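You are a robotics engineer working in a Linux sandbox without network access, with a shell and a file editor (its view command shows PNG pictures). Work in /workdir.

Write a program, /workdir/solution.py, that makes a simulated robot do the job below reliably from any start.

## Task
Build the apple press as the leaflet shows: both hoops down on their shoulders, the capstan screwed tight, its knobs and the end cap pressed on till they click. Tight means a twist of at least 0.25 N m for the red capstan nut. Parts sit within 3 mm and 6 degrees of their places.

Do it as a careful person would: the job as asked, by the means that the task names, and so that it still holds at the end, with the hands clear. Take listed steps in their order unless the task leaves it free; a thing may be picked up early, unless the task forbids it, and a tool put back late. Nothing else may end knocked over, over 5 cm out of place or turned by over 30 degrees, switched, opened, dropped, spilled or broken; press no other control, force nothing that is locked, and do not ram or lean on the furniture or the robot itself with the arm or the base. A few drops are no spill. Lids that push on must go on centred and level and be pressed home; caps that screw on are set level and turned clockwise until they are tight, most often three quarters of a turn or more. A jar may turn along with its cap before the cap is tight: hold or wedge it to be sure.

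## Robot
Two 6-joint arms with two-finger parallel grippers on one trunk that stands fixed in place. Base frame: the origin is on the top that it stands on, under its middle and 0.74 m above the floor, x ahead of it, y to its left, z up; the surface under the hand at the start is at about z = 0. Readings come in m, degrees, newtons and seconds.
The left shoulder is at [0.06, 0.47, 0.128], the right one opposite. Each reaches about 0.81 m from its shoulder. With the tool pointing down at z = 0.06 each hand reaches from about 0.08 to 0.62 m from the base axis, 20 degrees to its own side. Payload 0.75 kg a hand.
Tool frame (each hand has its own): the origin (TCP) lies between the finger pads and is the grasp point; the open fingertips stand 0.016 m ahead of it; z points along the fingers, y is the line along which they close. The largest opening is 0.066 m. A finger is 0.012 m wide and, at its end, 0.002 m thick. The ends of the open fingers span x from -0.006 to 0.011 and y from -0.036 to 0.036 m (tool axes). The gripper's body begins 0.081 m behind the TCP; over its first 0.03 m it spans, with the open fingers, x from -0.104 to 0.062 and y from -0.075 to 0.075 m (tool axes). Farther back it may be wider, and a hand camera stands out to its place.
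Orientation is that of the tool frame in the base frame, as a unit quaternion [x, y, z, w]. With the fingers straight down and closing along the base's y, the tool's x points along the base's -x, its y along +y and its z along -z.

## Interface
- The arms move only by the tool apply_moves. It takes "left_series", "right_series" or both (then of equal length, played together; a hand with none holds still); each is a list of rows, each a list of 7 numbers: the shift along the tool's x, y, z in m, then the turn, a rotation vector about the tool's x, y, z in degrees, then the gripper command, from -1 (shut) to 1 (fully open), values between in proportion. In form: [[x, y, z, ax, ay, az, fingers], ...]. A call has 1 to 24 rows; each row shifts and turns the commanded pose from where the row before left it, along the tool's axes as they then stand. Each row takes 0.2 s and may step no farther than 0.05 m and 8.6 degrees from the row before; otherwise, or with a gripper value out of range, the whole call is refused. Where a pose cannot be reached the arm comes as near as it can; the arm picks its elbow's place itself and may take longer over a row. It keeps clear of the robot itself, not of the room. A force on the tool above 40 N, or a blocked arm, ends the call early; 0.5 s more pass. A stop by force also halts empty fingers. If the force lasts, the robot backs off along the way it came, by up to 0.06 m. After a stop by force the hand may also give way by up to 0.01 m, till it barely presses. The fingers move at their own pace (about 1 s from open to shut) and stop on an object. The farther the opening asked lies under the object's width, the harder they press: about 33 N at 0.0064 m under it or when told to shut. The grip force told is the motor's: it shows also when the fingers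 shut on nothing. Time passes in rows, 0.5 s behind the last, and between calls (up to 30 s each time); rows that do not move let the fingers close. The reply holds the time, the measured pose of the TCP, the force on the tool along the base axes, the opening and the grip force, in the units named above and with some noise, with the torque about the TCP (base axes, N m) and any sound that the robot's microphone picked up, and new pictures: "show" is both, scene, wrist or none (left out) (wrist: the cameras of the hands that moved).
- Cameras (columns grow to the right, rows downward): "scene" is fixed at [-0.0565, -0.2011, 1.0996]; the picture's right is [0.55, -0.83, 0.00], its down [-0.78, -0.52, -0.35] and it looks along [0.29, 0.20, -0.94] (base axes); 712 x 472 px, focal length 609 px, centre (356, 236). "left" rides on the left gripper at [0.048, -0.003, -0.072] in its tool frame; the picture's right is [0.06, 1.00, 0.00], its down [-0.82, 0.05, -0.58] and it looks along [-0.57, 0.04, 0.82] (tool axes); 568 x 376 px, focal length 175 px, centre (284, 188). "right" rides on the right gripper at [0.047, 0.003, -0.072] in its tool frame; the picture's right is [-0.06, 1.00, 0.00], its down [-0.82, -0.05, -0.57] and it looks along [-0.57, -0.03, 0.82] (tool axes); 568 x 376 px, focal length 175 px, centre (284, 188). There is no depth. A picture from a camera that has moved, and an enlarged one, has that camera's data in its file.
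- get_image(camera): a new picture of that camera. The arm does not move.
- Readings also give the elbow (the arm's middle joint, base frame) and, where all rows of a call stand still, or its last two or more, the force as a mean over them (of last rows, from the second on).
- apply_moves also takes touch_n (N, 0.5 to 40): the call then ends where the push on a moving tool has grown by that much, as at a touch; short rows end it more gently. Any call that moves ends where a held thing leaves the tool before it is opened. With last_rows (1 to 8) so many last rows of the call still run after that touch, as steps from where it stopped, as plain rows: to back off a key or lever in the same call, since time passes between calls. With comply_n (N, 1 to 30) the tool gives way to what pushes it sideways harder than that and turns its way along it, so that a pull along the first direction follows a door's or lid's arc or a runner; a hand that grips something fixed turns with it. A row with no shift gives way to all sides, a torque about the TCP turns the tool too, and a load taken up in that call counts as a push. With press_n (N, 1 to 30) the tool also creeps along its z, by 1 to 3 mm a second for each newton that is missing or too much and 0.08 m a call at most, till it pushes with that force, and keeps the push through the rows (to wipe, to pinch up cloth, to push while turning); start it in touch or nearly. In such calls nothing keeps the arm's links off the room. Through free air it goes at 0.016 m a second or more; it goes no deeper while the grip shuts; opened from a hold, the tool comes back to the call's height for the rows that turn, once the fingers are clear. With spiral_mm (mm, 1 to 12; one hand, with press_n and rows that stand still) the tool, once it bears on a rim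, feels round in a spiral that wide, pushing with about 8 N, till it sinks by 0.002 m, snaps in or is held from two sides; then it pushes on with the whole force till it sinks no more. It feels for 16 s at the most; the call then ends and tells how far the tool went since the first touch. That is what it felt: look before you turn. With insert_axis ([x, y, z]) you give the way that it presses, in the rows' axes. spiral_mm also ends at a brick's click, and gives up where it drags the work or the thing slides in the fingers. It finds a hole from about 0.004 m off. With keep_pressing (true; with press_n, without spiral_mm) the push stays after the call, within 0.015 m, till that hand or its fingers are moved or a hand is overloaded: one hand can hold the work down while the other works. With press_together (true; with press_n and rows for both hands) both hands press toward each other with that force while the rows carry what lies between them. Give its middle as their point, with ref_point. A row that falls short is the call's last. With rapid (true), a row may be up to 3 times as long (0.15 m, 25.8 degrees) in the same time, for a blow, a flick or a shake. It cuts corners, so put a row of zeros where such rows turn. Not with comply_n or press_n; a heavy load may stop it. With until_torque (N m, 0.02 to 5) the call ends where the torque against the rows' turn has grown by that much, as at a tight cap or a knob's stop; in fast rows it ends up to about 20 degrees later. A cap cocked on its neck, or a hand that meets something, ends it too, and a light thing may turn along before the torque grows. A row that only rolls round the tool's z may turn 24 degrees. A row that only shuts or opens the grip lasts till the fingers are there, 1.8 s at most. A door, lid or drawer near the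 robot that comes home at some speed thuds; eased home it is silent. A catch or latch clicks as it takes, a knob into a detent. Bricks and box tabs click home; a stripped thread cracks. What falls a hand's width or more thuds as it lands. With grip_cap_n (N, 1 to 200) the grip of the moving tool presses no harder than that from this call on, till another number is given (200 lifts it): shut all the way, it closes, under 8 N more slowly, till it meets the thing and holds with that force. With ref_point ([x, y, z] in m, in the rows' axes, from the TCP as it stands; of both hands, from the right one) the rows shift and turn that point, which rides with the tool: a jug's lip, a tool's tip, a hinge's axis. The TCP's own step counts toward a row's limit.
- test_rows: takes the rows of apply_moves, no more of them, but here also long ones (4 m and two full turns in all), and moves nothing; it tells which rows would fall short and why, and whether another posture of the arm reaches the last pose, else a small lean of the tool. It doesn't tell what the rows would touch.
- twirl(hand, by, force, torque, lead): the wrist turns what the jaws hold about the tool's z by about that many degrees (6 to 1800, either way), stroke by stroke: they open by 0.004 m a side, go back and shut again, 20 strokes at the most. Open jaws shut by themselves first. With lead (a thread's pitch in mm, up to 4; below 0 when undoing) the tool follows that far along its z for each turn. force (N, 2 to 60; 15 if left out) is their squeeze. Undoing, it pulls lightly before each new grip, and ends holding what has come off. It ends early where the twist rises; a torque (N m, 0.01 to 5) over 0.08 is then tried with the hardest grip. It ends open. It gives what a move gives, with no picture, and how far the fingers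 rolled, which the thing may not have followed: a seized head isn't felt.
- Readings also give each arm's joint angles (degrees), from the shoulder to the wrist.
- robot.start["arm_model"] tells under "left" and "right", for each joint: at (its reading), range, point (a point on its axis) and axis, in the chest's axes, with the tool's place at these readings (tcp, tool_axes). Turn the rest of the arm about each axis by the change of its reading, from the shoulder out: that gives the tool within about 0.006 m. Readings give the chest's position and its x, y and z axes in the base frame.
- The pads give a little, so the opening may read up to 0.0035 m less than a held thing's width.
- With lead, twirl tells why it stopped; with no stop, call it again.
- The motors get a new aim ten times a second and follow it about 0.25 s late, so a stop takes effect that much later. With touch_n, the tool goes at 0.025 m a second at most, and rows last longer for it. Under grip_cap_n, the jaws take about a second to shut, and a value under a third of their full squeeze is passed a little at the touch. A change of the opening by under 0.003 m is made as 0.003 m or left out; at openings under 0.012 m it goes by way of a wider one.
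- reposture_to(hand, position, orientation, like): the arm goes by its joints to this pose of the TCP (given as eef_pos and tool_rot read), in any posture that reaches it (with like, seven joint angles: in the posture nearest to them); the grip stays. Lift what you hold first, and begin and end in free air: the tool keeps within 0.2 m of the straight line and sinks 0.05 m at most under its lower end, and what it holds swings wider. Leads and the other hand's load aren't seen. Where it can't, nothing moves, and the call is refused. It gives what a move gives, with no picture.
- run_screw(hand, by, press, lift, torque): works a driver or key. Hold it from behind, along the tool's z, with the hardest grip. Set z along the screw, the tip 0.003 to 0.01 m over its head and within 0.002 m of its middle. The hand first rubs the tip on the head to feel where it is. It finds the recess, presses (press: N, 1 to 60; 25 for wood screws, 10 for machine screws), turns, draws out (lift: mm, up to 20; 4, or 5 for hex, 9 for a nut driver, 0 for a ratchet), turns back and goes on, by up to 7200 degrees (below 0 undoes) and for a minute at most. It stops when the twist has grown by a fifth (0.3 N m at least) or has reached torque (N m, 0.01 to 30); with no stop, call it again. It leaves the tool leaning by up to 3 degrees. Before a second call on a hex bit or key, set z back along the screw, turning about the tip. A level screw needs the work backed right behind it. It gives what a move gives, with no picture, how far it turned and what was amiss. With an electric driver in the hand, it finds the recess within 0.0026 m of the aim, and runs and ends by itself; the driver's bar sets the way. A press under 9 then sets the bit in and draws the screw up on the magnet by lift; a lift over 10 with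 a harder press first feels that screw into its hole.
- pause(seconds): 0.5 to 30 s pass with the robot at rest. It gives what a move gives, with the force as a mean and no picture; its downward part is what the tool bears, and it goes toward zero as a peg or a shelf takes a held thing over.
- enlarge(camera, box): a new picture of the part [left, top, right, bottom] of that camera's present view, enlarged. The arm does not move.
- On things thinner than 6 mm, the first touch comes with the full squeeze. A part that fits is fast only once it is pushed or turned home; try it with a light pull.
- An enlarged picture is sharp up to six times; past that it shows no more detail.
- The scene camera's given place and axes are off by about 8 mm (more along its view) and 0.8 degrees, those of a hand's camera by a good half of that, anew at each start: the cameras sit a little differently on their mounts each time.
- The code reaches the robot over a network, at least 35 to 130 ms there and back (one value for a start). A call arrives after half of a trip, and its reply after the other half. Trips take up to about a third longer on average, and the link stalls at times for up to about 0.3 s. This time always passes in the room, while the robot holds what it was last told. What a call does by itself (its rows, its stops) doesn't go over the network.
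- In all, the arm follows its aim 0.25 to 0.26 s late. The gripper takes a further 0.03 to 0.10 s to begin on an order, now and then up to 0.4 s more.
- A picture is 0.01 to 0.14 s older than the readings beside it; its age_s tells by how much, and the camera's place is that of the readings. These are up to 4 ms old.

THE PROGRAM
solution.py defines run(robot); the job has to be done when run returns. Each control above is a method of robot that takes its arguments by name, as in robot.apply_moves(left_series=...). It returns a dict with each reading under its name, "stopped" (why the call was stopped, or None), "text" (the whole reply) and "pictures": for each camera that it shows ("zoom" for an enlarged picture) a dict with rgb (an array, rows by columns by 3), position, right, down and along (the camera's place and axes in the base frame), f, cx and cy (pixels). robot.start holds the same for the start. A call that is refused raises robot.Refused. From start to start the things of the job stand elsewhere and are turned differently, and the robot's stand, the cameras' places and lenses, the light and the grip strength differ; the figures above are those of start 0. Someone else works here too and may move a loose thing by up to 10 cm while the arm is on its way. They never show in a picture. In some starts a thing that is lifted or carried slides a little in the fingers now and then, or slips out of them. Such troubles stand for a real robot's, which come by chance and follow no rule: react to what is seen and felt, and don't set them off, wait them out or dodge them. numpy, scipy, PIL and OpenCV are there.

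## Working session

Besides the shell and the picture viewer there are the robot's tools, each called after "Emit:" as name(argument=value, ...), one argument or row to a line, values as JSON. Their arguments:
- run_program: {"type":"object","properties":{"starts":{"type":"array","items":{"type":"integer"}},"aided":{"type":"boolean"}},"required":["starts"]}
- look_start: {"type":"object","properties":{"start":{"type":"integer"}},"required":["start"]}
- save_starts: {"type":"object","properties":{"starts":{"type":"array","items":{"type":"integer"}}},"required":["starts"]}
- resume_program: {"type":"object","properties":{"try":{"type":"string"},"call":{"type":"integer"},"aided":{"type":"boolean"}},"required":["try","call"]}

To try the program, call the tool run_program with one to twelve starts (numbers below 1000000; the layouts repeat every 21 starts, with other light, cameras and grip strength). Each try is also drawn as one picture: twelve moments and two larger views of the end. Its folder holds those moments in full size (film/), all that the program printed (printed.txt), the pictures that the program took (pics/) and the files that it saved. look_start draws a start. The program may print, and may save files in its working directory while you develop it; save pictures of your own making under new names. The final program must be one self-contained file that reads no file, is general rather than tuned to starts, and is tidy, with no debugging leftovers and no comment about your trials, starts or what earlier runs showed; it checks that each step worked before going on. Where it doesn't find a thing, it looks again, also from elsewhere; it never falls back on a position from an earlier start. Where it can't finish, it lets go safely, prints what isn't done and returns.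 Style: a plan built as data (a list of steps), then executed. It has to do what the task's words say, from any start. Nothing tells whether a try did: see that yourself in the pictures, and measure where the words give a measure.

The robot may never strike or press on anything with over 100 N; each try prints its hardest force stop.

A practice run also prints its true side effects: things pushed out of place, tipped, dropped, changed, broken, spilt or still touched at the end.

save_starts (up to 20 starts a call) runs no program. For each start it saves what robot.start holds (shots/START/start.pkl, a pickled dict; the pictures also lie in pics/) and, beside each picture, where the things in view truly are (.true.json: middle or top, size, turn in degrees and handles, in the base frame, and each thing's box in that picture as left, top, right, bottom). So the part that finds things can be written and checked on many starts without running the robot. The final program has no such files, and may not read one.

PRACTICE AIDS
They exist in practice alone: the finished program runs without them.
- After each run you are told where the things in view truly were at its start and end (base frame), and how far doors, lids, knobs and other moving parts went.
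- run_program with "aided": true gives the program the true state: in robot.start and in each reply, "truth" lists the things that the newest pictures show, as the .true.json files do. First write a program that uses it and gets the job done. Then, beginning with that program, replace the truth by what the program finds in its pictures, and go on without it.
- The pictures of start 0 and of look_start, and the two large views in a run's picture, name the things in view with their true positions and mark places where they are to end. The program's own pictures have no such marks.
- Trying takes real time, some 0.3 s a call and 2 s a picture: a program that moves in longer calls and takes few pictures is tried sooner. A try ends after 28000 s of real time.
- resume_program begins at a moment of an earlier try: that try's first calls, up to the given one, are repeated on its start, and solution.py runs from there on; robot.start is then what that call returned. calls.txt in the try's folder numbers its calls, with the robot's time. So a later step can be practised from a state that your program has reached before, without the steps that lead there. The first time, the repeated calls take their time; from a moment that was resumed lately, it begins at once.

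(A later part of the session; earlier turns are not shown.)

```bash
cd /workdir && cat src/25_parts.py src/30_arm.py
```

```text
# ---------------------------------------------------------------- the parts (sizes in mm)

FLOOR, RIM, SPINDLE_TOP, BASKET = 24.3, 42.8, 172.0, 46.0


def pan_mesh():
    solids = [lathe('red', [(88, 19), (91.7, 21.7), (91.7, 38.8), (87.6, 38.8), (87.6, FLOOR), (69.8, FLOOR), (69.8, RIM),
                            (66.2, RIM), (66.2, FLOOR), (5.5, FLOOR), (5.5, 69)], sides=40),
              lathe('steel', [(5.9, 69), (5.9, 164), (4.8, SPINDLE_TOP)], sides=16),
              lathe('red', [(6.7, 88), (6.7, 112)], pose=shift(z=27) @ turn(-90 * DEG * Y), sides=16)]
    for k in range(8):
        solids.append(box('red', (42.5, 45.3), (-17.3, 17.3), (FLOOR, RIM), turn(k * 45 * DEG * Z)))
        solids.append(prism('red', [(43.6, 0), (64.4, -8.6), (64.4, 8.6)], FLOOR, 41.9, turn((k + 0.5) * 45 * DEG * Z)))
    return Mesh(*solids)


def stave_mesh():
    """Its origin is the foot of the flat face, and x points out of the basket."""
    def ring(radius, z, half=16.05, face=0.0):
        back = [(np.sqrt(radius ** 2 - y ** 2) - BASKET, y, z) for y in np.linspace(-half, half, 5)]
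        return [(face, half, z), (face, -half, z), *back]

    steps = [(65.05, 0), (65.05, 31), (61.05, 31.1), (61.05, 72.8), (57.05, 73.8), (57.05, 91), (53.05, 97.1, 14.55, 1.45)]
    return Mesh(([ring(*step) for step in steps], False, 'oak'))


def capstan_mesh():
    arm = [(52.2 + 8.4 * np.cos(a), 8.4 * np.sin(a)) for a in np.linspace(-90, 90, 7) * DEG] + [(10, 8.4), (10, -8.4)]
    solids = [tube('red', 6.5, 15.5, 0, 20, 24)]
    for side in (np.eye(4), turn(np.pi * Z)):
        solids.append(prism('red', arm, 7.2, 15.9, side))
        solids.append(lathe('steel', [(3.95, 15.9), (3.95, 30.3), (2.5, 32)], pose=side @ shift(52.1), sides=12))
    return Mesh(*solids)


def finger_mesh(opening, whole=True):
    """Both fingers in the tool's frame: their wedges and, if whole, the loops that hide part of the view."""
    solids = []
    for side in (1, -1):
        rings = []
        for back in (0, 70):
            low, high, z = -1.9 - 0.343 * back, 8.4 + 0.195 * back, 14.7 - back
            inner = opening / MM / 2 - 0.15 + 0.092 * back
            outer = inner + 0.5 + 0.356 * back
            rings.append([(low, side * inner, z), (high, side * inner, z), (high, side * outer, z), (low, side * outer, z)])
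        solids.append((rings, False, 'black'))
        if whole:
            solids.append(box('black', (10, 33), side * (opening / MM / 2 + np.array([3, 30])), (-62, -41)))
    return Mesh(*solids)


def stand_mesh():
    """The robot's fixed parts: the pole in the middle and the feet of both arms."""
    solids = [lathe('steel', [(56, 0), (56, 25), (34, 35), (34, 80)], sides=12),
              lathe('steel', [(27, 0), (32, 680)], pose=shift(3, 0, 60) @ turn(-17.3 * DEG * Y), sides=8)]
    for side in (1, -1):
        solids.append(lathe('black', [(110, 0), (110, 15), (72, 20), (72, 170)], pose=shift(60, 470 * side), sides=16))
        solids.append(box('black', (-125, 0), (side * 410, side * 530), (0, 65)))
    return Mesh(*solids)


def rack_mesh(lit=False):
    """The rack that the staves came in, or only those faces of it that lie in the light."""
    solids = [box('beech', (-12, 12), (-103, 103), (7, 8)) if lit else box('beech', (-58, 58), (-105, 105), (0, 8))]
    low = 19.9 if lit else 8
    for side in (1, -1):
        solids += [box('beech', side * np.array(xs), (-105, 105), (low, 21.7)) for xs in ((17.2, 24.8), (47.3, 54.9))]
        solids += [box('beech', (side * 24.8, side * 47.3), (y - 4.9, y + 4.9), (low, 20)) for y in range(-100, 101, 50)]
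    return Mesh(*solids)


PAD = np.array([3.3, 0, 11]) * MM       # where the fingertips bear, in the tool's frame
LEANS = np.arange(-60, 61, 10) * DEG


@dataclass
class Grasp:
    pose: np.ndarray        # of the tool in the part's frame
    width: float
    penalty: float = 0.0


def grasps(point, width, spins=(0,), leans=LEANS, penalty=0.0):
    """Grasps at a point (mm). At spin 0 the fingers close along y; the tool leans about that line.

    Upright grasps are best, and those are worst at which the fingers hide the part from the hand's camera.
    """
    return [Grasp(shift(*np.multiply(point, MM)) @ turn(spin * DEG * Z) @ turn((np.pi - lean) * Y) @ shift(*-PAD),
                  width * MM, penalty + 0.7 * lean ** 2 + 1.2 * np.exp(-(lean / DEG / 20 + 1.5) ** 2))
            for spin in spins for lean in leans]


def resting(mesh, *turns):
    """The mesh's pose on a top after these turns, with its middle over the origin."""
    pose = np.eye(4)
    for vector in turns:
        pose = turn(np.multiply(vector, DEG)) @ pose
    middle = carry(pose, mesh.middle)
    return shift(-middle[0], -middle[1], -carry(pose, mesh.points)[:, 2].min()) @ pose


@dataclass(eq=False)
class Kind:
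    name: str
    mesh: Mesh
    tint: str
    count: int = 1
    turns: int = 24         # how many turns about its axis leave it the same; 24 stands for round
    grasps: list = field(default_factory=list)
    tips: tuple = ()        # the turns by which it can lie on its side

    def __post_init__(self):
        self.rests = [np.eye(4)] + [resting(self.mesh, vector) for vector in self.tips]
        self.height = self.mesh.points[:, 2].max()
        self.skin = self.mesh.skin(2.5 * MM if self.mesh.radius < 0.2 else 8 * MM)
        self.twins = np.array([turn(2 * np.pi * k / self.turns * Z) for k in range(self.turns)])


STAND = Kind('stand', stand_mesh(), 'black', turns=1)
PAN = Kind('pan', pan_mesh(), 'red', turns=1)
LEAFLET = Kind('leaflet', Mesh(box('paper', (0, 298), (-210, 210), (0, 1), turn(-59 * DEG * Y))), 'pale', turns=1)
RACK = Kind('rack', rack_mesh(), 'wood', turns=2)
DRAIN = Kind('drain plate', Mesh(lathe('steel', [(7.4, 0), (40.8, 0), (40.8, 3), (12.8, 3), (12.8, 18), (7.4, 18)], True)),
             'pale', grasps=grasps((0, 0, 12.5), 25.6))
STAVE = Kind('stave', stave_mesh(), 'wood', 8, 1, tips=((90, 0, 0), (-90, 0, 0), (0, -90, 0), (0, 83.6, 0)),
             grasps=grasps((5.5, 0, 83), 11, (90, -90)) + grasps((4.5, 0, 83), 32.1, (0, 180), penalty=1.5))
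BLACK_HOOP = Kind('black hoop', Mesh(tube('black', 62, 65, 0, 18, 48)), 'black', grasps=grasps((0, 63.5, 13), 3, (0, 180)))
SILVER_HOOP = Kind('silver hoop', Mesh(tube('steel', 58, 60.7, 0, 13, 48)), 'pale', grasps=grasps((0, 59.3, 8.5), 2.7, (0, 180)))
PRESS_PLATE = Kind('press plate', Mesh(tube('ply', 7, 40.4, 0, 16), tube('red', 7, 17.8, 16, 28)), 'wood',
                   grasps=grasps((0, 0, 24), 35.6))
BLOCK = Kind('block', Mesh(tube('beech', 6.9, 24, 0, 28)), 'wood', 2, grasps=grasps((0, 0, 20), 48))
WASHER = Kind('washer', Mesh(tube('brass', 7.2, 16.6, 0, 9)), 'brass', grasps=grasps((0, 0, 6.5), 33.2))
CAPSTAN = Kind('capstan', capstan_mesh(), 'red', turns=2, grasps=grasps((0, 0, 13), 31))
KNOB = Kind('knob', Mesh(lathe('walnut', [(4, 14), (4, 0), (10.3, 0), (10.3, 16.8), (11.76, 26.2), (8.8, 32.6), (3.6, 33.9)],
                               sides=24)), 'wood', 2, tips=((0, 86.8, 0),), grasps=grasps((0, 0, 12), 20.6, leans=1.5 * LEANS))
CAP = Kind('end cap', Mesh(lathe('black', [(10.4, 0), (10.4, 14), (7, 17.6), (1, 19)], sides=24)), 'black',
           grasps=grasps((0, 0, 9), 20.8))
LOOSE = [PRESS_PLATE, CAPSTAN, BLACK_HOOP, SILVER_HOOP, DRAIN, BLOCK, WASHER, STAVE, KNOB, CAP]


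@dataclass(eq=False)
class Thing:
    kind: Kind
    pose: np.ndarray
    rating: float = 1.0     # how well it matched the last picture that showed it

    @property
    def middle(self):
        return carry(self.pose, self.kind.mesh.middle)


# ---------------------------------------------------------------- arms

WIDEST = 0.066
UPPER_ARM, FOREARM, HAND = np.array([0.06, 0, 0.3]), 0.3, 0.2
LOWEST = np.radians([-168, -98, 2, -160, 12, -168])
HIGHEST = np.radians([168, 66, 170, 160, 121, 168])
STIFFNESS = np.array([43, 265, 227, 10, 37, 10])     # N m to a radian
USUAL, PARKED = np.radians([0, 15, 75, 0, 80, 0]), np.radians([-25, -22, 101, 0, 101, 0])


class Trouble(Exception):
    """A step didn't work out; it may be tried again."""


class Lag:
    """How far each joint stays behind its aim: by its weight, by friction, and by a rest that holds only nearby."""

    def __init__(self):
        self.sizes = np.radians([[0, 0.22, 0], [-0.92, 0.58, 0], [-0.35, 0.5, 0], [0.58, 0.19, 0], [-0.26, 0.19, 0], [0, 0.33, 0]])
        self.doubts = np.array([np.diag(np.maximum(0.3 * row, 0.1 * DEG) ** 2) for row in np.abs(self.sizes)])

    @staticmethod
    def terms(joints, ways):
        weight, rubbing = np.ones(6), np.ones(6)
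        weight[1] = (np.sin(joints[1] + 0.2) + np.sin(joints[1] + joints[2])) / 1.17
        weight[3] = np.sin(joints[3]) * np.sin(joints[4]) * np.sin(joints[1] + joints[2])
        rubbing[1] = 0.1 + 0.9 * abs(weight[1])
        return np.c_[weight, ways * rubbing, np.ones(6)]

    def at(self, joints, ways):
        return (self.terms(joints, ways) * self.sizes).sum(1)

    def forget(self, moved):
        kept = np.exp(-moved / (30 * DEG))
        self.sizes[:, 2] *= kept
        self.doubts *= np.outer([1, 1, kept], [1, 1, kept])
        self.doubts[:, 2, 2] += (1.03 - kept ** 2) * (0.15 * DEG) ** 2

    def learn(self, joints, ways, behind, chosen):
        errors = behind - self.at(joints, ways)
        noise = np.array([0.11, 0.11, 0.11, 0.11, 0.11, 0.15]) * DEG + np.array([0, 0.5, 1, 0, 0.5, 0]) * 0.03 * DEG / np.sin(joints[2] / 2 - 0.1) ** 1.5
        for k in np.flatnonzero(chosen & (np.abs(errors) < 1.2 * DEG)):
            terms = self.terms(joints, ways)[k]
            gain = self.doubts[k] @ terms / (terms @ self.doubts[k] @ terms + noise[k] ** 2)
            self.sizes[k] += gain * errors[k]
            self.doubts[k] -= np.outer(gain, terms @ self.doubts[k])


class Arm:
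    """One arm. Joints are those that it reads; poses are true ones, as far as errors is known."""

    def __init__(self, robot, side):
        self.robot, self.side = robot, side
        self.sign = 1 if side == 'right' else -1
        self.shoulder = np.array([0.06, -0.47 * self.sign, 0.128])
        self.errors = np.zeros(21)      # joint offsets, the camera's place on the hand, the base's shift, joint gains
        self.nudge = np.eye(4)          # what the last look found to be left of the error
        self.load = None                # the thing that it holds, with its pose in the tool's frame
        self.lag, self.adrift = Lag(), True     # adrift: the motors' aim is only roughly known
        self.fingers = WIDEST
        self.read(robot.start)
        self.aim = self.joints
        first = Picture(robot.start['pictures'][side])
        self.lens, self.mount = first, inv(self.nominal(self.joints)) @ first.told

    def links(self, joints):
        """The elbow, the wrist and the tool's pose for each row of joint angles."""
        q = np.atleast_2d(joints) * [self.sign, 1, 1, self.sign, 1, self.sign]
        fore = Rotation.from_euler('ZY', np.c_[q[:, 0], q[:, 1] + q[:, 2]])
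        elbow = self.shoulder + Rotation.from_euler('ZY', q[:, :2]).apply(UPPER_ARM)
        wrist = elbow + fore.apply(FOREARM * Z)
        tool = np.tile(np.eye(4), (len(q), 1, 1))
        tool[:, :3, :3] = (fore * Rotation.from_euler('ZYZ', q[:, 3:])).as_matrix()
        tool[:, :3, 3] = wrist + HAND * tool[:, :3, 2]
        return elbow, wrist, tool

    def nominal(self, joints):
        tools = self.links(joints)[2]
        return tools if np.ndim(joints) > 1 else tools[0]

    def solve(self, poses):
        """The joint angles for nominal poses; NaN where the arm is too short."""
        reach = poses[..., :3, 3] - HAND * poses[..., :3, 2] - self.shoulder
        upper, bend = np.linalg.norm(UPPER_ARM), np.arctan2(UPPER_ARM[0], UPPER_ARM[2])
        cosine = ((reach ** 2).sum(-1) - upper ** 2 - FOREARM ** 2) / (2 * upper * FOREARM)
        elbow = np.arccos(np.clip(cosine, -1, 1))
        swing = np.arctan2(reach[..., 1], reach[..., 0])
        lift = (np.arctan2(np.hypot(reach[..., 0], reach[..., 1]), reach[..., 2]) - bend
                - np.arctan2(FOREARM * np.sin(elbow), upper + FOREARM * np.cos(elbow)))
        fore = Rotation.from_euler('ZY', np.stack([swing, lift + elbow + bend], -1)).as_matrix()
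        m = np.swapaxes(fore, -1, -2) @ poses[..., :3, :3]
        q = np.stack([swing, lift, elbow + bend, np.arctan2(m[..., 1, 2], m[..., 0, 2]),
                      np.arccos(np.clip(m[..., 2, 2], -1, 1)), np.arctan2(m[..., 2, 1], -m[..., 2, 0])], -1)
        return np.where(cosine[..., None] < 1, q * [self.sign, 1, 1, self.sign, 1, self.sign], np.nan)

    def tool(self, joints=None, errors=None):
        joints, errors = self.joints if joints is None else joints, self.errors if errors is None else errors
        return self.nudge @ shift(*errors[12:15]) @ self.nominal(joints + errors[:6] + errors[15:] * (joints - USUAL))

    def camera(self, joints=None, errors=None):
        errors = self.errors if errors is None else errors
        return self.tool(joints, errors) @ twist(errors[6:12]) @ self.mount

    def joints_for(self, poses):
        true = self.solve(inv(self.nudge @ shift(*self.errors[12:15])) @ poses)
        return USUAL + (true - self.errors[:6] - USUAL) / (1 + self.errors[15:])

    @staticmethod
    def allows(joints, spare=0.0):
        """Whether the joints lie in their ranges, with the elbow bent by this much more than it must be."""
        return ((joints > LOWEST) & (joints < HIGHEST)).all(-1) & (joints[..., 2] > 19 * DEG + spare)

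    def read(self, reply):
        """Takes in a reply. The joints read coarsely, so the finer reading of the tool's position refines them."""
        self.reply = reply
        joints = np.radians(np.delete(reply[self.side + '_joint angles'], 2))
        places = self.nominal(joints + 1e-5 * np.eye(7, 6))[:, :3, 3]
        slopes = (places[:6] - places[6]) / 1e-5
        off = reply[self.side + '_eef_pos'] - places[6]
        self.joints = joints + slopes @ np.linalg.solve(slopes.T @ slopes + 0.01 * np.eye(3), off)
        self.opening = reply[self.side + '_opening']
        self.force = np.array(reply.get(self.side + '_mean force', reply[self.side + '_ft_force']))
        self.torque = np.array(reply[self.side + '_ft_torque'])

    def slopes(self, point):
        """How a point of the tool's frame shifts, and how the tool turns, with each joint."""
        poses = self.tool(self.joints + 1e-5 * np.eye(7, 6)) @ shift(*point)
        return np.array([np.r_[(pose - poses[6])[:3, 3], rotvec(pose @ inv(poses[6]))] for pose in poses[:6]]).T / 1e-5

    def rows(self, aims):
        """The rows that take the motors' aim through these joint angles."""
        poses, rows = self.nominal(np.vstack([self.aim, aims])), []
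        for a, b in zip(poses, poses[1:]):
            step = six_of(inv(a) @ b)
            count = int(max(np.linalg.norm(step[:3]) / 0.049, np.linalg.norm(step[3:]) / (8.5 * DEG))) + 1
            for k in range(count):
                part = six_of(inv(twist(step * k / count)) @ twist(step * (k + 1) / count))
                rows.append([*np.round(np.r_[part[:3], part[3:] / DEG], 9).tolist(), 2 * self.fingers / WIDEST - 1])
        return rows

    def send(self, aims, **options):
        """Takes the motors' aim through these joint angles; returns why it stopped, if it did."""
        rows = self.rows(aims)
        for first in range(0, len(rows), 24):
            self.read(self.robot.apply_moves(**{self.side + '_series': rows[first:first + 24]}, **options))
            if self.reply['stopped']:
                self.aim, self.adrift = self.joints + self.lag.at(self.joints, 0), True
                return self.reply['stopped']
        self.aim = aims[-1]
        return None

    def anchor(self):
        """Gives the motors a known aim again, where the arm stands in free air."""
        aim = self.joints + self.lag.at(self.joints, 0)
        pose = self.nominal(aim)
        try:
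            self.read(self.robot.reposture_to(hand=self.side, position=pose[:3, 3].tolist(), like=np.insert(aim / DEG, 2, 0).tolist(),
                                              orientation=Rotation.from_matrix(pose[:3, :3]).as_quat().tolist()))
        except self.robot.Refused:
            return
        self.aim, self.adrift = aim, bool(self.reply['stopped'])

    def follow(self, path, free=True, **options):
        """Moves through these joint angles, aiming ahead of each joint by its lag.

        In free air the aim then goes back to where friction holds the joints still, and the lag is learnt.
        """
        start, ways, runs, aims = self.joints, np.zeros(6), np.zeros(6), []
        for before, joints in zip([start, *path], path):
            step = joints - before
            ways, runs = np.clip(ways + step / (0.04 * DEG), -1, 1), step + runs * (runs * step >= 0)
            aims.append(joints + self.lag.at(joints, ways))
        rest = [aims[-1], aims[-1], path[-1] + self.lag.at(path[-1], 0)] if free else []
        stopped = self.send(aims + rest, **options)
        if free and not stopped:
            self.lag.forget(np.abs(self.joints - start).max())
            direct = np.abs(runs - (path[-1] - start)) < 1e-6
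            self.lag.learn(self.joints, ways, aims[-1] - self.joints, np.abs(runs) > np.where(direct, 0.08, 0.8) * DEG)
        return stopped

    def move(self, pose, step=0.012, **options):
        """Takes the tool along a straight line; returns why it stopped, if it did."""
        start = self.tool()
        way = six_of(inv(start) @ pose)
        count = int(max(np.linalg.norm(way[:3]) / step, np.linalg.norm(way[3:]) / (4 * DEG))) + 1
        path = self.joints_for(np.array([start @ twist(way * (k + 1) / count) for k in range(count)]))
        if not self.allows(path, -4 * DEG).all():
            raise Trouble('a place is out of reach')
        return self.follow(path, **options)

    def inch(self, point, offset):
        """Shifts a point of the tool's frame a little sideways by the two joints that do it best."""
        slopes = self.slopes(point)[:2]
        pair = max(([0, 3], [0, 4], [3, 4]), key=lambda pair: abs(np.linalg.det(slopes[:, pair])))
        step = np.zeros(6)
        step[pair] = np.linalg.solve(slopes[:, pair], offset[:2])
        self.follow([self.joints + step * (np.abs(step) * np.linalg.norm(slopes, axis=0) > 0.25 * MM)])

    def lean(self, point, force, rows=4, base=None):
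        """Shifts the motors' aim so that a point of the tool's frame pushes with this much more force."""
        base = self.aim if base is None else base
        return self.send(np.linspace(self.aim, base + force @ self.slopes(point)[:3] / STIFFNESS, rows + 1)[1:])

    def miss(self, pose, point=PAD):
        """How far a point of the tool's frame is from where this pose would have it."""
        return carry(pose, point) - carry(self.tool(), point)

    def grip(self, opening):
        self.fingers = float(np.clip(opening, 0, WIDEST))
        self.send([self.aim])
```

```bash
cd /workdir && cat src/40_find.py src/50_space.py src/55_ways.py
```

```text
# ---------------------------------------------------------------- finding things in a picture

BENCH = np.array([[-0.09, -0.58], [0.74, 0.58]])
RACK_TOPS = rack_mesh(lit=True)
DOUBTFUL, SURE = 0.36, 0.48     # ratings of a match


def tints(picture):
    """Which pixels have the colour of the bench and of each sort of part; the bench gives the white balance."""
    logs = np.log(picture.smooth + 4)
    warm, blue, light = logs[..., 0] - logs[..., 1], logs[..., 2] - logs[..., 1], logs[..., 1]
    bench = (np.abs(warm + 0.03) < 0.06) & (np.abs(blue + 0.15) < 0.09) & (light > 4.3)
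    usual = [np.median(v[bench]) for v in (warm, blue, light)] if bench.mean() > 0.02 else (-0.03, -0.14, 5.1)
    warm, blue, light = warm - usual[0], blue - usual[1], light - usual[2]
    strength, hue = np.hypot(warm, blue), np.arctan2(blue, warm) / DEG
    red = (warm > 0.35) & ((hue > -10) | (warm > 0.9))
    glare = picture.smooth[..., 0] > 243
    return {'bench': (strength < 0.07) & (light > -0.3) & ~glare, 'red': red,
            'wood': (strength > 0.11) & (hue > -58) & (hue < -10) & ~red | glare & (blue < -0.03) & (blue > -0.35),
            'brass': (strength > 0.25) & (hue < -56) & (hue > -110),
            'black': (light < -0.6) & (strength < 0.3),
            'pale': (warm + blue > 0.08) & (strength < 0.3) & (hue > -10) & (light > -0.6) | glare & (blue > 0)}


def stamp(picture, mesh, pose):
    """A mesh's silhouette and the pixel of its upper left corner."""
    points, front, _ = facets(picture, mesh, pose)
    pixels = np.clip(picture.pixels(points), -picture.size, 2 * picture.size)
    corner = np.floor(pixels.min(0)).astype(int)
    image = np.zeros((np.ceil(pixels.max(0)).astype(int) - corner + 1)[::-1], np.uint8)
    for triangle in ((pixels - corner) * 16).astype(np.int32)[mesh.faces[front]]:
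        cv2.fillConvexPoly(image, triangle, 1, shift=4)
    return image, corner


def window(image, corner, size):
    """A cut from an image, with zeros where it reaches over the edge."""
    return cv2.warpAffine(image, np.c_[np.eye(2), -np.asarray(corner)], tuple(map(int, size)), flags=cv2.INTER_NEAREST)


def silhouette(picture, mesh, pose):
    image, corner = stamp(picture, mesh, pose)
    return window(image, -corner, picture.size) > 0


def disc(radius):
    return cv2.getStructuringElement(cv2.MORPH_ELLIPSE, (2 * int(radius) + 1,) * 2)


class Search:
    """Explains a picture's coloured patches, the largest first, by things that rest on the bench or the rack."""

    def __init__(self, picture, known):
        distance = np.linalg.norm(picture.on_plane(picture.size / 2) - picture.pose[:3, 3])
        self.picture = picture.shrunk(min(1, 1800 * distance / picture.f))
        self.small = picture.shrunk(min(1, 800 * distance / picture.f))
        self.fine = self.small.f / distance * MM        # pixels to a millimetre
        self.back = inv(picture.pose)
        self.tints = tints(self.small)
        ground = self.small.on_plane(np.dstack(np.meshgrid(*map(np.arange, self.small.size))))[..., :2]
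        self.open = ((ground > BENCH[0]) & (ground < BENCH[1])).all(-1)
        robot = cv2.morphologyEx(self.tints['black'].astype(np.uint8), cv2.MORPH_OPEN, disc(18 * self.fine))
        self.open &= cv2.dilate(robot, disc(3 * self.fine)) == 0
        self.known = []
        for mesh, pose in picture.covers:
            self.strike(mesh, pose, 2)
        for thing in known:
            self.accept(thing, 4)

    def strike(self, mesh, pose, margin):
        if carry(pose, mesh.middle)[2] > 0.02:
            self.open &= cv2.dilate(silhouette(self.small, mesh, pose).astype(np.uint8), disc(margin * self.fine + 0.5)) == 0

    def accept(self, thing, margin=2):
        self.known.append(thing)
        before = self.open.copy()
        self.strike(thing.kind.mesh, self.back @ thing.pose, margin)
        if thing.kind is RACK:
            self.reopen(before & silhouette(self.small, RACK_TOPS, self.back @ thing.pose))

    def reopen(self, tops):
        """Lets the rack's bright tops count as bench, so that a darker stave shows against them."""
        tops = cv2.erode(tops.astype(np.uint8), disc(1.5 * self.fine)) > 0
        if tops.sum() > 20:
            light = self.small.smooth[..., 1]
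            bright = tops & (light > 0.68 * np.percentile(light[tops], 70))
            self.tints = {name: mask | bright if name == 'bench' else mask & ~bright for name, mask in self.tints.items()}
            self.open |= tops

    def values(self, kind):
        """What each pixel says for a thing of this kind that would cover it."""
        own = self.tints[kind.tint] | (self.tints['red'] & (kind is PRESS_PLATE))
        other = 0.0 if kind in (LEAFLET, SILVER_HOOP) else 0.25
        return (self.open * np.where(own, 1, np.where(self.tints['bench'], -1, -other))).astype(np.float32)

    def supported(self, kind, pose):
        """The pose, raised onto the rack if it lies over that."""
        middle = carry(pose, kind.mesh.middle)
        for rack in (thing for thing in self.known if thing.kind is RACK):
            if (np.abs(carry(inv(rack.pose), middle)[:2]) < [0.058, 0.105]).all():
                lying = kind.mesh.radius > 0.03 and (kind is not STAVE or pose[2, 2] < 0.5)
                return shift(z=(21.7 if lying else 8) * MM - carry(pose, kind.mesh.points)[:, 2].min()) @ pose
        return pose

    def slide(self, kind, pose, values, slack):
        """Shifts a pose along the bench to where its silhouette gains most."""
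        image, corner = stamp(self.small, kind.mesh, self.back @ pose)
        size = np.array(image.shape[::-1])
        slack = np.ceil(slack * size).astype(int)
        gains = cv2.matchTemplate(window(values, corner - slack, size + 2 * slack), image.astype(np.float32), cv2.TM_CCORR)
        _, gain, _, place = cv2.minMaxLoc(gains)
        middle = carry(pose, kind.mesh.middle)
        return gain, shift(*(self.small.on_plane(self.small.project(middle) + place - slack, middle[2]) - middle)) @ pose

    def proposals(self, kind, seed):
        values, found = self.values(kind), []
        for rest in kind.rests:
            turns = kind.turns if rest[2, 2] > 0.9 else 1
            middle = carry(rest, kind.mesh.middle)
            spot = self.small.on_plane(seed, middle[2])
            for yaw in np.arange(0, 360 / turns, 15 if kind.mesh.radius > 0.055 else 30) * DEG:
                if kind is not LEAFLET or np.cos(yaw) > 0.9:
                    found.append(self.slide(kind, flat(*spot[:2], yaw) @ shift(*-middle[:2]) @ rest, values, 0.55))
        found.sort(key=lambda pair: -pair[0])
        return [self.slide(kind, self.supported(kind, pose), values, 0.1) for _, pose in found[:8]]

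    def judge(self, kind, pose):
        """Fits the edges; gives how well edges and colours agree, how many pixels speak for it, and the pose."""
        middle = carry(pose, kind.mesh.middle)
        near = [(thing.kind.mesh, self.back @ thing.pose) for thing in self.known if np.linalg.norm(thing.middle - middle) < 0.16]

        def pose_of(x):
            return shift(*middle) @ flat(*x) @ shift(*-middle) @ pose

        reach = (3 + 60 * kind.mesh.radius) * self.fine * self.picture.f / self.small.f
        found = fit([(self.picture, kind.mesh, self.picture.covers + near)], lambda x: [self.back @ pose_of(x)],
                    [0.006, 0.006, 0.3], (max(reach, 6), 4))
        image, corner = stamp(self.small, kind.mesh, self.back @ pose_of(found.x))
        values = window(self.values(kind), corner, image.shape[::-1])[image > 0]
        share = values.sum() / (np.count_nonzero(values) + 0.25 * np.sum(values == 0) + 1)
        return found.score * np.clip(share + 0.3, 0, 1), values.sum(), pose_of(found.x)

    def clashes(self, kind, pose):
        points = carry(pose, kind.skin[::4])
        return any(np.mean(cKDTree(carry(other.pose, other.kind.skin)).query(points, distance_upper_bound=0.003)[0] < 1) > 0.25
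                   for other in self.known if other.kind is not RACK and np.linalg.norm(other.middle - points[0]) < 0.15)

    def shows(self, thing):
        """What share of a thing lies in the part of the picture that isn't explained yet."""
        if carry(self.back, thing.middle)[2] < 0.05 or not self.small.inside(self.small.project(thing.middle)):
            return 0.0
        image, corner = stamp(self.small, thing.kind.mesh, self.back @ thing.pose)
        return window(self.open.astype(np.uint8), corner, image.shape[::-1])[image > 0].mean()

    def confirm(self, thing):
        """The thing as the picture shows it close to where it was."""
        near = self.slide(thing.kind, thing.pose, self.values(thing.kind), 0.008 / thing.kind.mesh.radius)[1]
        rating, _, pose = max((self.judge(thing.kind, pose) for pose in (thing.pose, near)), key=lambda option: option[0])
        return Thing(thing.kind, pose, rating)

    def find(self, wanted, least=DOUBTFUL):
        """The things in view that aren't known yet; wanted lists their kinds, one entry for each."""
        found, wanted = [], list(wanted)
        for tint in dict.fromkeys(kind.tint for kind in wanted):
            fresh = np.ones_like(self.open)
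            for _ in range(60):
                kinds = dict.fromkeys(kind for kind in wanted if kind.tint == tint)
                patches = (self.tints[tint] & self.open & fresh).astype(np.float32)
                density = cv2.GaussianBlur(patches, (0, 0), 4 * self.fine) * patches
                _, peak, _, seed = cv2.minMaxLoc(density + 0.1 * cv2.blur(density, (int(60 * self.fine),) * 2) * patches)
                if peak < 0.15 or not kinds:
                    break
                options = [(gain, kind, pose) for kind in kinds for gain, pose in self.proposals(kind, seed)]
                options.sort(key=lambda option: -option[0])
                rated = [(*self.judge(kind, pose), kind) for gain, kind, pose in options[:10] if gain > 0.7 * options[0][0] > 0]
                rated = [option for option in rated if option[0] > least and not self.clashes(option[3], option[2])]
                radius = 12 * self.fine + cv2.distanceTransform(patches.astype(np.uint8), cv2.DIST_L2, 3)[seed[::-1]]
                if rated:
                    rating, _, pose, kind = max(rated, key=lambda option: option[0] * max(option[1], 0) ** 0.5)
                    found.append(Thing(kind, pose, rating))
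                    self.accept(found[-1])
                    radius = 6 * self.fine
                    if rating > least + SURE - DOUBTFUL:
                        wanted.remove(kind)
                fresh &= cv2.circle(np.zeros(fresh.shape, np.uint8), seed, int(radius), 1, -1) == 0
        return sorted(found, key=lambda thing: -thing.rating)


# ---------------------------------------------------------------- room to move

@functools.lru_cache(maxsize=None)
def hand_spheres(opening):
    """Spheres (x, y, z, radius) in the tool's frame that enclose the fingers, the gripper and its cameras."""
    half, spheres = opening / MM / 2, []
    for side in (1, -1):
        for back in (1, 4, 8, 13, 19, 26, 34, 43, 53, 64, 76, 88):
            radius = min(0.5 + 0.178 * back, 13)
            for x in np.linspace(-1.9 - 0.343 * back + radius, 8.4 + 0.195 * back - radius, 4 if back < 30 else 3):
                spheres.append((x, side * (half + 0.092 * back + radius), 14.7 - back, 1.12 * radius))
        spheres += [(22, side * (half + 16), -52, 16), (-86, side * 12, -108, 25)]
        spheres += [(x, side * y, -101, 22) for x in (-15, 15) for y in (12, 32, max(half + 22, 40))]
    spheres += [(48, 0, -85, 18), (35, 0, -105, 22), (-50, 0, -118, 26), (0, 0, -130, 36), (0, 0, -165, 38), (0, 0, -200, 42)]
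    return np.array(spheres) * MM


def arm_spheres(arm, joints, opening, load=None):
    """The middles (for each row of joints) and the radii of spheres round the forearm, the hand and its load."""
    spheres = hand_spheres(round(opening, 3))
    if load:
        points = carry(load.pose, load.kind.skin[::max(1, len(load.kind.skin) // 160)])
        spheres = np.vstack([spheres, np.c_[points, np.full(len(points), MM)]])
    tools = arm.tool(np.atleast_2d(joints))
    elbows, wrists, _ = arm.links(joints)
    middles = spheres[:, :3] @ tools[:, :3, :3].transpose(0, 2, 1) + tools[:, None, :3, 3]
    forearm = wrists[:, None] + np.linspace(0.12, 1, 7)[:, None] * (elbows - wrists)[:, None]
    return np.concatenate([middles, forearm], 1), np.r_[spheres[:, 3], np.full(7, 0.042)]


class Space:
    """What an arm has to keep clear of: these things, and everything under the floor's height."""
    FAR = 0.04

    def __init__(self, things, floor=0.0, more=()):
        self.tree = cKDTree(np.vstack([*(carry(thing.pose, thing.kind.skin) for thing in things), *more]))
        self.floor = floor

    def gaps(self, arm, joints, opening, load=None):
        """The least distance to an obstacle for each row of joints; under zero where they aren't allowed."""
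        joints = np.atleast_2d(joints)
        allowed = arm.allows(joints)
        middles, radii = arm_spheres(arm, np.where(allowed[:, None], joints, USUAL), opening, load)
        distances = middles[..., 2] - self.floor + 0.005 * (radii < 0.003)
        for group in (radii < 0.012, radii >= 0.012):
            nearest = self.tree.query(middles[:, group], distance_upper_bound=self.FAR + radii[group].max())[0]
            distances[:, group] = np.minimum(distances[:, group], nearest)
        upper = arm.links(np.nan_to_num(joints))[0] - arm.shoulder
        offsets = middles[:, :-7] - arm.shoulder
        along = np.clip((offsets * upper[:, None]).sum(2) / (upper ** 2).sum(1, keepdims=True), 0, 1)
        own = np.linalg.norm(offsets - along[..., None] * upper[:, None], axis=2) - 0.045
        distances[:, :-7] = np.minimum(distances[:, :-7], own)
        return np.where(allowed, np.minimum((distances - radii).min(1), self.FAR), -1.0)

    def route(self, arm, goal):
        """Rows of joints that take the arm to the goal; it draws up and in where the straight way isn't free."""
        hops = np.radians([[0, -lift, fold, 0, 0, 0] for lift, fold in ((0, 0), (5, 0), (10, 0), (18, 6), (26, 6), (36, 16), (48, 22))])
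        best = None
        for first, last in sorted(itertools.product(range(len(hops)), repeat=2), key=sum):
            path = dense(arm, [arm.joints, arm.joints + hops[first], goal + hops[last], goal])
            gaps = self.gaps(arm, path, max(arm.opening, arm.fingers), arm.load)
            gone = np.r_[0, np.cumsum(np.linalg.norm(np.diff(arm.nominal(path)[:, :3, 3], axis=0), axis=1))]
            wanted = np.minimum(0.022, np.minimum(gaps[0] + 0.2 * gone, gaps[-1] + 0.2 * (gone[-1] - gone)) - 0.002)
            spare = (gaps - wanted).min()
            if gaps.min() >= min(gaps[0], gaps[-1], 0.008) - 0.001 and (best is None or spare > best[0]):
                best = spare, path, gaps
            if spare >= 0 and best:
                break
        if best is None:
            raise Trouble('there is no free way')
        return paced(arm, *best[1:])


def dense(arm, corners):
    """Joint angles along straight lines between the corners, about a centimetre of the hand's way apart."""
    path = [corners[0]]
    for a, b in zip(corners, corners[1:]):
        path += list(np.linspace(a, b, int(np.ceil(np.abs(b - a) @ [45, 45, 45, 20, 20, 11])) + 1)[1:])
    return np.array(path + path[-1:] * (len(path) < 2))


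def paced(arm, path, gaps):
    """Rows along a path: short where little room is left, and shorter still at the start and the end."""
    poses = arm.nominal(path)
    shifts = np.linalg.norm(np.diff(poses[:, :3, 3], axis=0), axis=1)
    turns = Rotation.from_matrix(poses[:-1, :3, :3].transpose(0, 2, 1) @ poses[1:, :3, :3]).magnitude()
    pace = np.clip(0.3 + minimum_filter1d(gaps, 5)[1:] / 0.03, 0.3, 1)
    rows = np.maximum(np.maximum(shifts / 0.036, turns / (7.5 * DEG)) / pace, np.abs(np.diff(path, axis=0)).max(1) / (12 * DEG))
    total = np.r_[0, np.cumsum(rows + 1e-9)]
    steps = np.minimum(1, 0.35 * (1 + np.minimum(np.arange(int(total[-1]) + 3), np.arange(int(total[-1]) + 3)[::-1])))
    marks = np.cumsum(steps) * total[-1] / steps.sum()
    return np.stack([np.interp(marks, total, column) for column in path.T], 1)


# ---------------------------------------------------------------- choosing arms and grasps

HOVER, LIFT = 0.045, 0.035      # how far back the hand looks before a grasp, and how far it lifts after it
APPROACH, RELEASE = 0.014, 0.009        # how much wider than the part the fingers stand


@dataclass
class Seat:
    """Where a part is to go: any of the poses, given in the frame of the base."""
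    base: Thing
    poses: np.ndarray
    mouth: float            # how high above its place the part begins to go in
    drop: float = 0.0       # how far it may slide home by itself
    clear: float = 0.01     # how far above the mouth it is lined up
    doors: tuple = ((0, 0, 0),)     # where, from there, it may come from
    costs: np.ndarray = 0.0

    @property
    def entry(self):
        return self.mouth + self.clear


@dataclass(order=True)
class Choice:
    cost: float = np.inf
    pose: np.ndarray = field(default=None, compare=False)
    drop: float = field(default=0.0, compare=False)
    door: tuple = field(default=None, compare=False)


def strain(arm, poses):
    """How awkward the arm stands at each pose; infinite where it has no reach to spare."""
    joints = arm.joints_for(poses.reshape(-1, 4, 4))
    _, lift, elbow, roll, wrist, spin = joints.T / DEG
    cost = ((np.maximum(45 - elbow, 0) / 20) ** 2 + (np.maximum(40 - wrist, 0) / 20) ** 2 + (np.maximum(wrist - 105, 0) / 12) ** 2
            + (roll / 110) ** 2 + (spin / 170) ** 4 + (np.maximum(lift - 50, 0) / 12) ** 2)
    margin = (joints > LOWEST + 3 * DEG).all(1) & (joints < HIGHEST - 3 * DEG).all(1)
    return np.where(arm.allows(joints, 4 * DEG) & margin, cost, np.inf).reshape(poses.shape[:-2])


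def cramp(gap, least=0.003):
    """What it costs to have only this much room."""
    return np.inf if gap < least else 2 * max(0, 1 - (gap - least) / 0.008) ** 2


def cheapest(costs, finish, bound=np.inf):
    """The best of the choices that finish gives; it only adds to their costs, so the dear ones needn't be tried."""
    best = Choice()
    for index in np.argsort(costs):
        if costs[index] >= min(best.cost, bound):
            break
        best = min(best, finish(index))
    return best


def backed(pose, distances):
    return np.array([pose @ shift(z=-distance) for distance in distances])


def raised(pose, heights):
    return np.array([shift(z=height) @ pose for height in heights])


class Ways:
    """Finds how a part can be taken from among the things, and how it can be put down among them."""

    def __init__(self, things):
        self.things, self.spaces = things, {}

    def space(self, near, but=None):
        key = (*np.round(near[:2], 1), but)
        if key not in self.spaces:
            self.spaces[key] = Space([thing for thing in self.things if thing is not but and (
                thing.kind is STAND or np.linalg.norm(thing.middle - near) < 0.35 + thing.kind.mesh.radius)])
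        return self.spaces[key]

    def take(self, arm, thing, grasp, bound=np.inf):
        """The choice holds the thing's pose that the grasp belongs to."""
        poses = thing.pose @ thing.kind.twins
        tools = poses @ grasp.pose
        level = (np.abs(tools[:, 2, 1]) < 0.2) & (tools[:, 2, 2] < -0.3)
        costs = np.maximum(strain(arm, tools), strain(arm, shift(z=LIFT) @ tools)) + np.where(level, 0, np.inf)
        opening = min(grasp.width + APPROACH, WIDEST)

        def finish(index):
            joints = arm.joints_for(backed(tools[index], np.linspace(0, HOVER, 4)))
            gaps = self.space(thing.middle, thing).gaps(arm, joints, opening)
            if thing not in self.spaces:
                self.spaces[thing] = Space([thing], -1)
            own = self.spaces[thing].gaps(arm, joints[:2], opening).min()
            return Choice(costs[index] + cramp(gaps.min()) + cramp(gaps[-1], 0.009) + cramp(own + 0.008, 0.01), poses[index])

        return cheapest(costs, finish, bound)

    def put(self, arm, seat, kind, grasp, bound=np.inf, but=None):
        """The choice holds the part's pose in the frame of the seat's base."""
        tools = seat.base.pose @ seat.poses @ grasp.pose
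        costs = np.maximum(strain(arm, shift(z=seat.drop) @ tools), strain(arm, shift(z=seat.entry) @ tools)) + seat.costs
        opening, load = min(grasp.width + RELEASE, WIDEST), Thing(kind, inv(grasp.pose))
        heights = np.unique(np.r_[np.arange(0, seat.entry, 0.008), seat.drop, seat.entry])

        def finish(index):
            space = self.space(tools[index][:3, 3], but)
            gaps = space.gaps(arm, arm.joints_for(raised(tools[index], heights)), opening)
            gaps, best = np.minimum.accumulate(gaps[::-1])[::-1], Choice()
            for height, gap in zip(heights[heights <= seat.drop], gaps):
                cost = costs[index] + cramp(gap) + height / 0.04
                if cost < best.cost:
                    away = backed(shift(z=height) @ tools[index], (0.01, 0.025, HOVER))
                    best = min(best, Choice(cost + cramp(space.gaps(arm, arm.joints_for(away), opening).min()), seat.poses[index], height))
            entry = shift(z=seat.entry) @ tools[index]
            for door in seat.doors if best.pose is not None else ():
                offset = (seat.base.pose @ best.pose)[:3, :3] @ door
                joints = arm.joints_for(np.array([shift(*offset * share) @ entry for share in (1, 0.5)]))
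                if (space.gaps(arm, joints, grasp.width, load) > [0.008, 0.002]).all():
                    return replace(best, door=door)
            return Choice()

        return cheapest(costs, finish, bound)

    def across(self, arms, things, seat):
        """For each thing, the cheapest way to the seat: (cost, arm, grasp, the thing's pose)."""
        kind, best = things[0].kind, {}
        for arm, grasp in sorted(itertools.product(arms, kind.grasps), key=lambda pair: pair[1].penalty):
            bounds = {thing: best.get(thing, [np.inf])[0] - grasp.penalty for thing in things}
            put = self.put(arm, seat, kind, grasp, max(bounds.values()), things[0] if len(things) == 1 else None)
            for thing in things if put.pose is not None else ():
                take = self.take(arm, thing, grasp, bounds[thing] - put.cost)
                if take.cost + put.cost < bounds[thing]:
                    best[thing] = take.cost + put.cost + grasp.penalty, arm, grasp, take.pose
        return best
```

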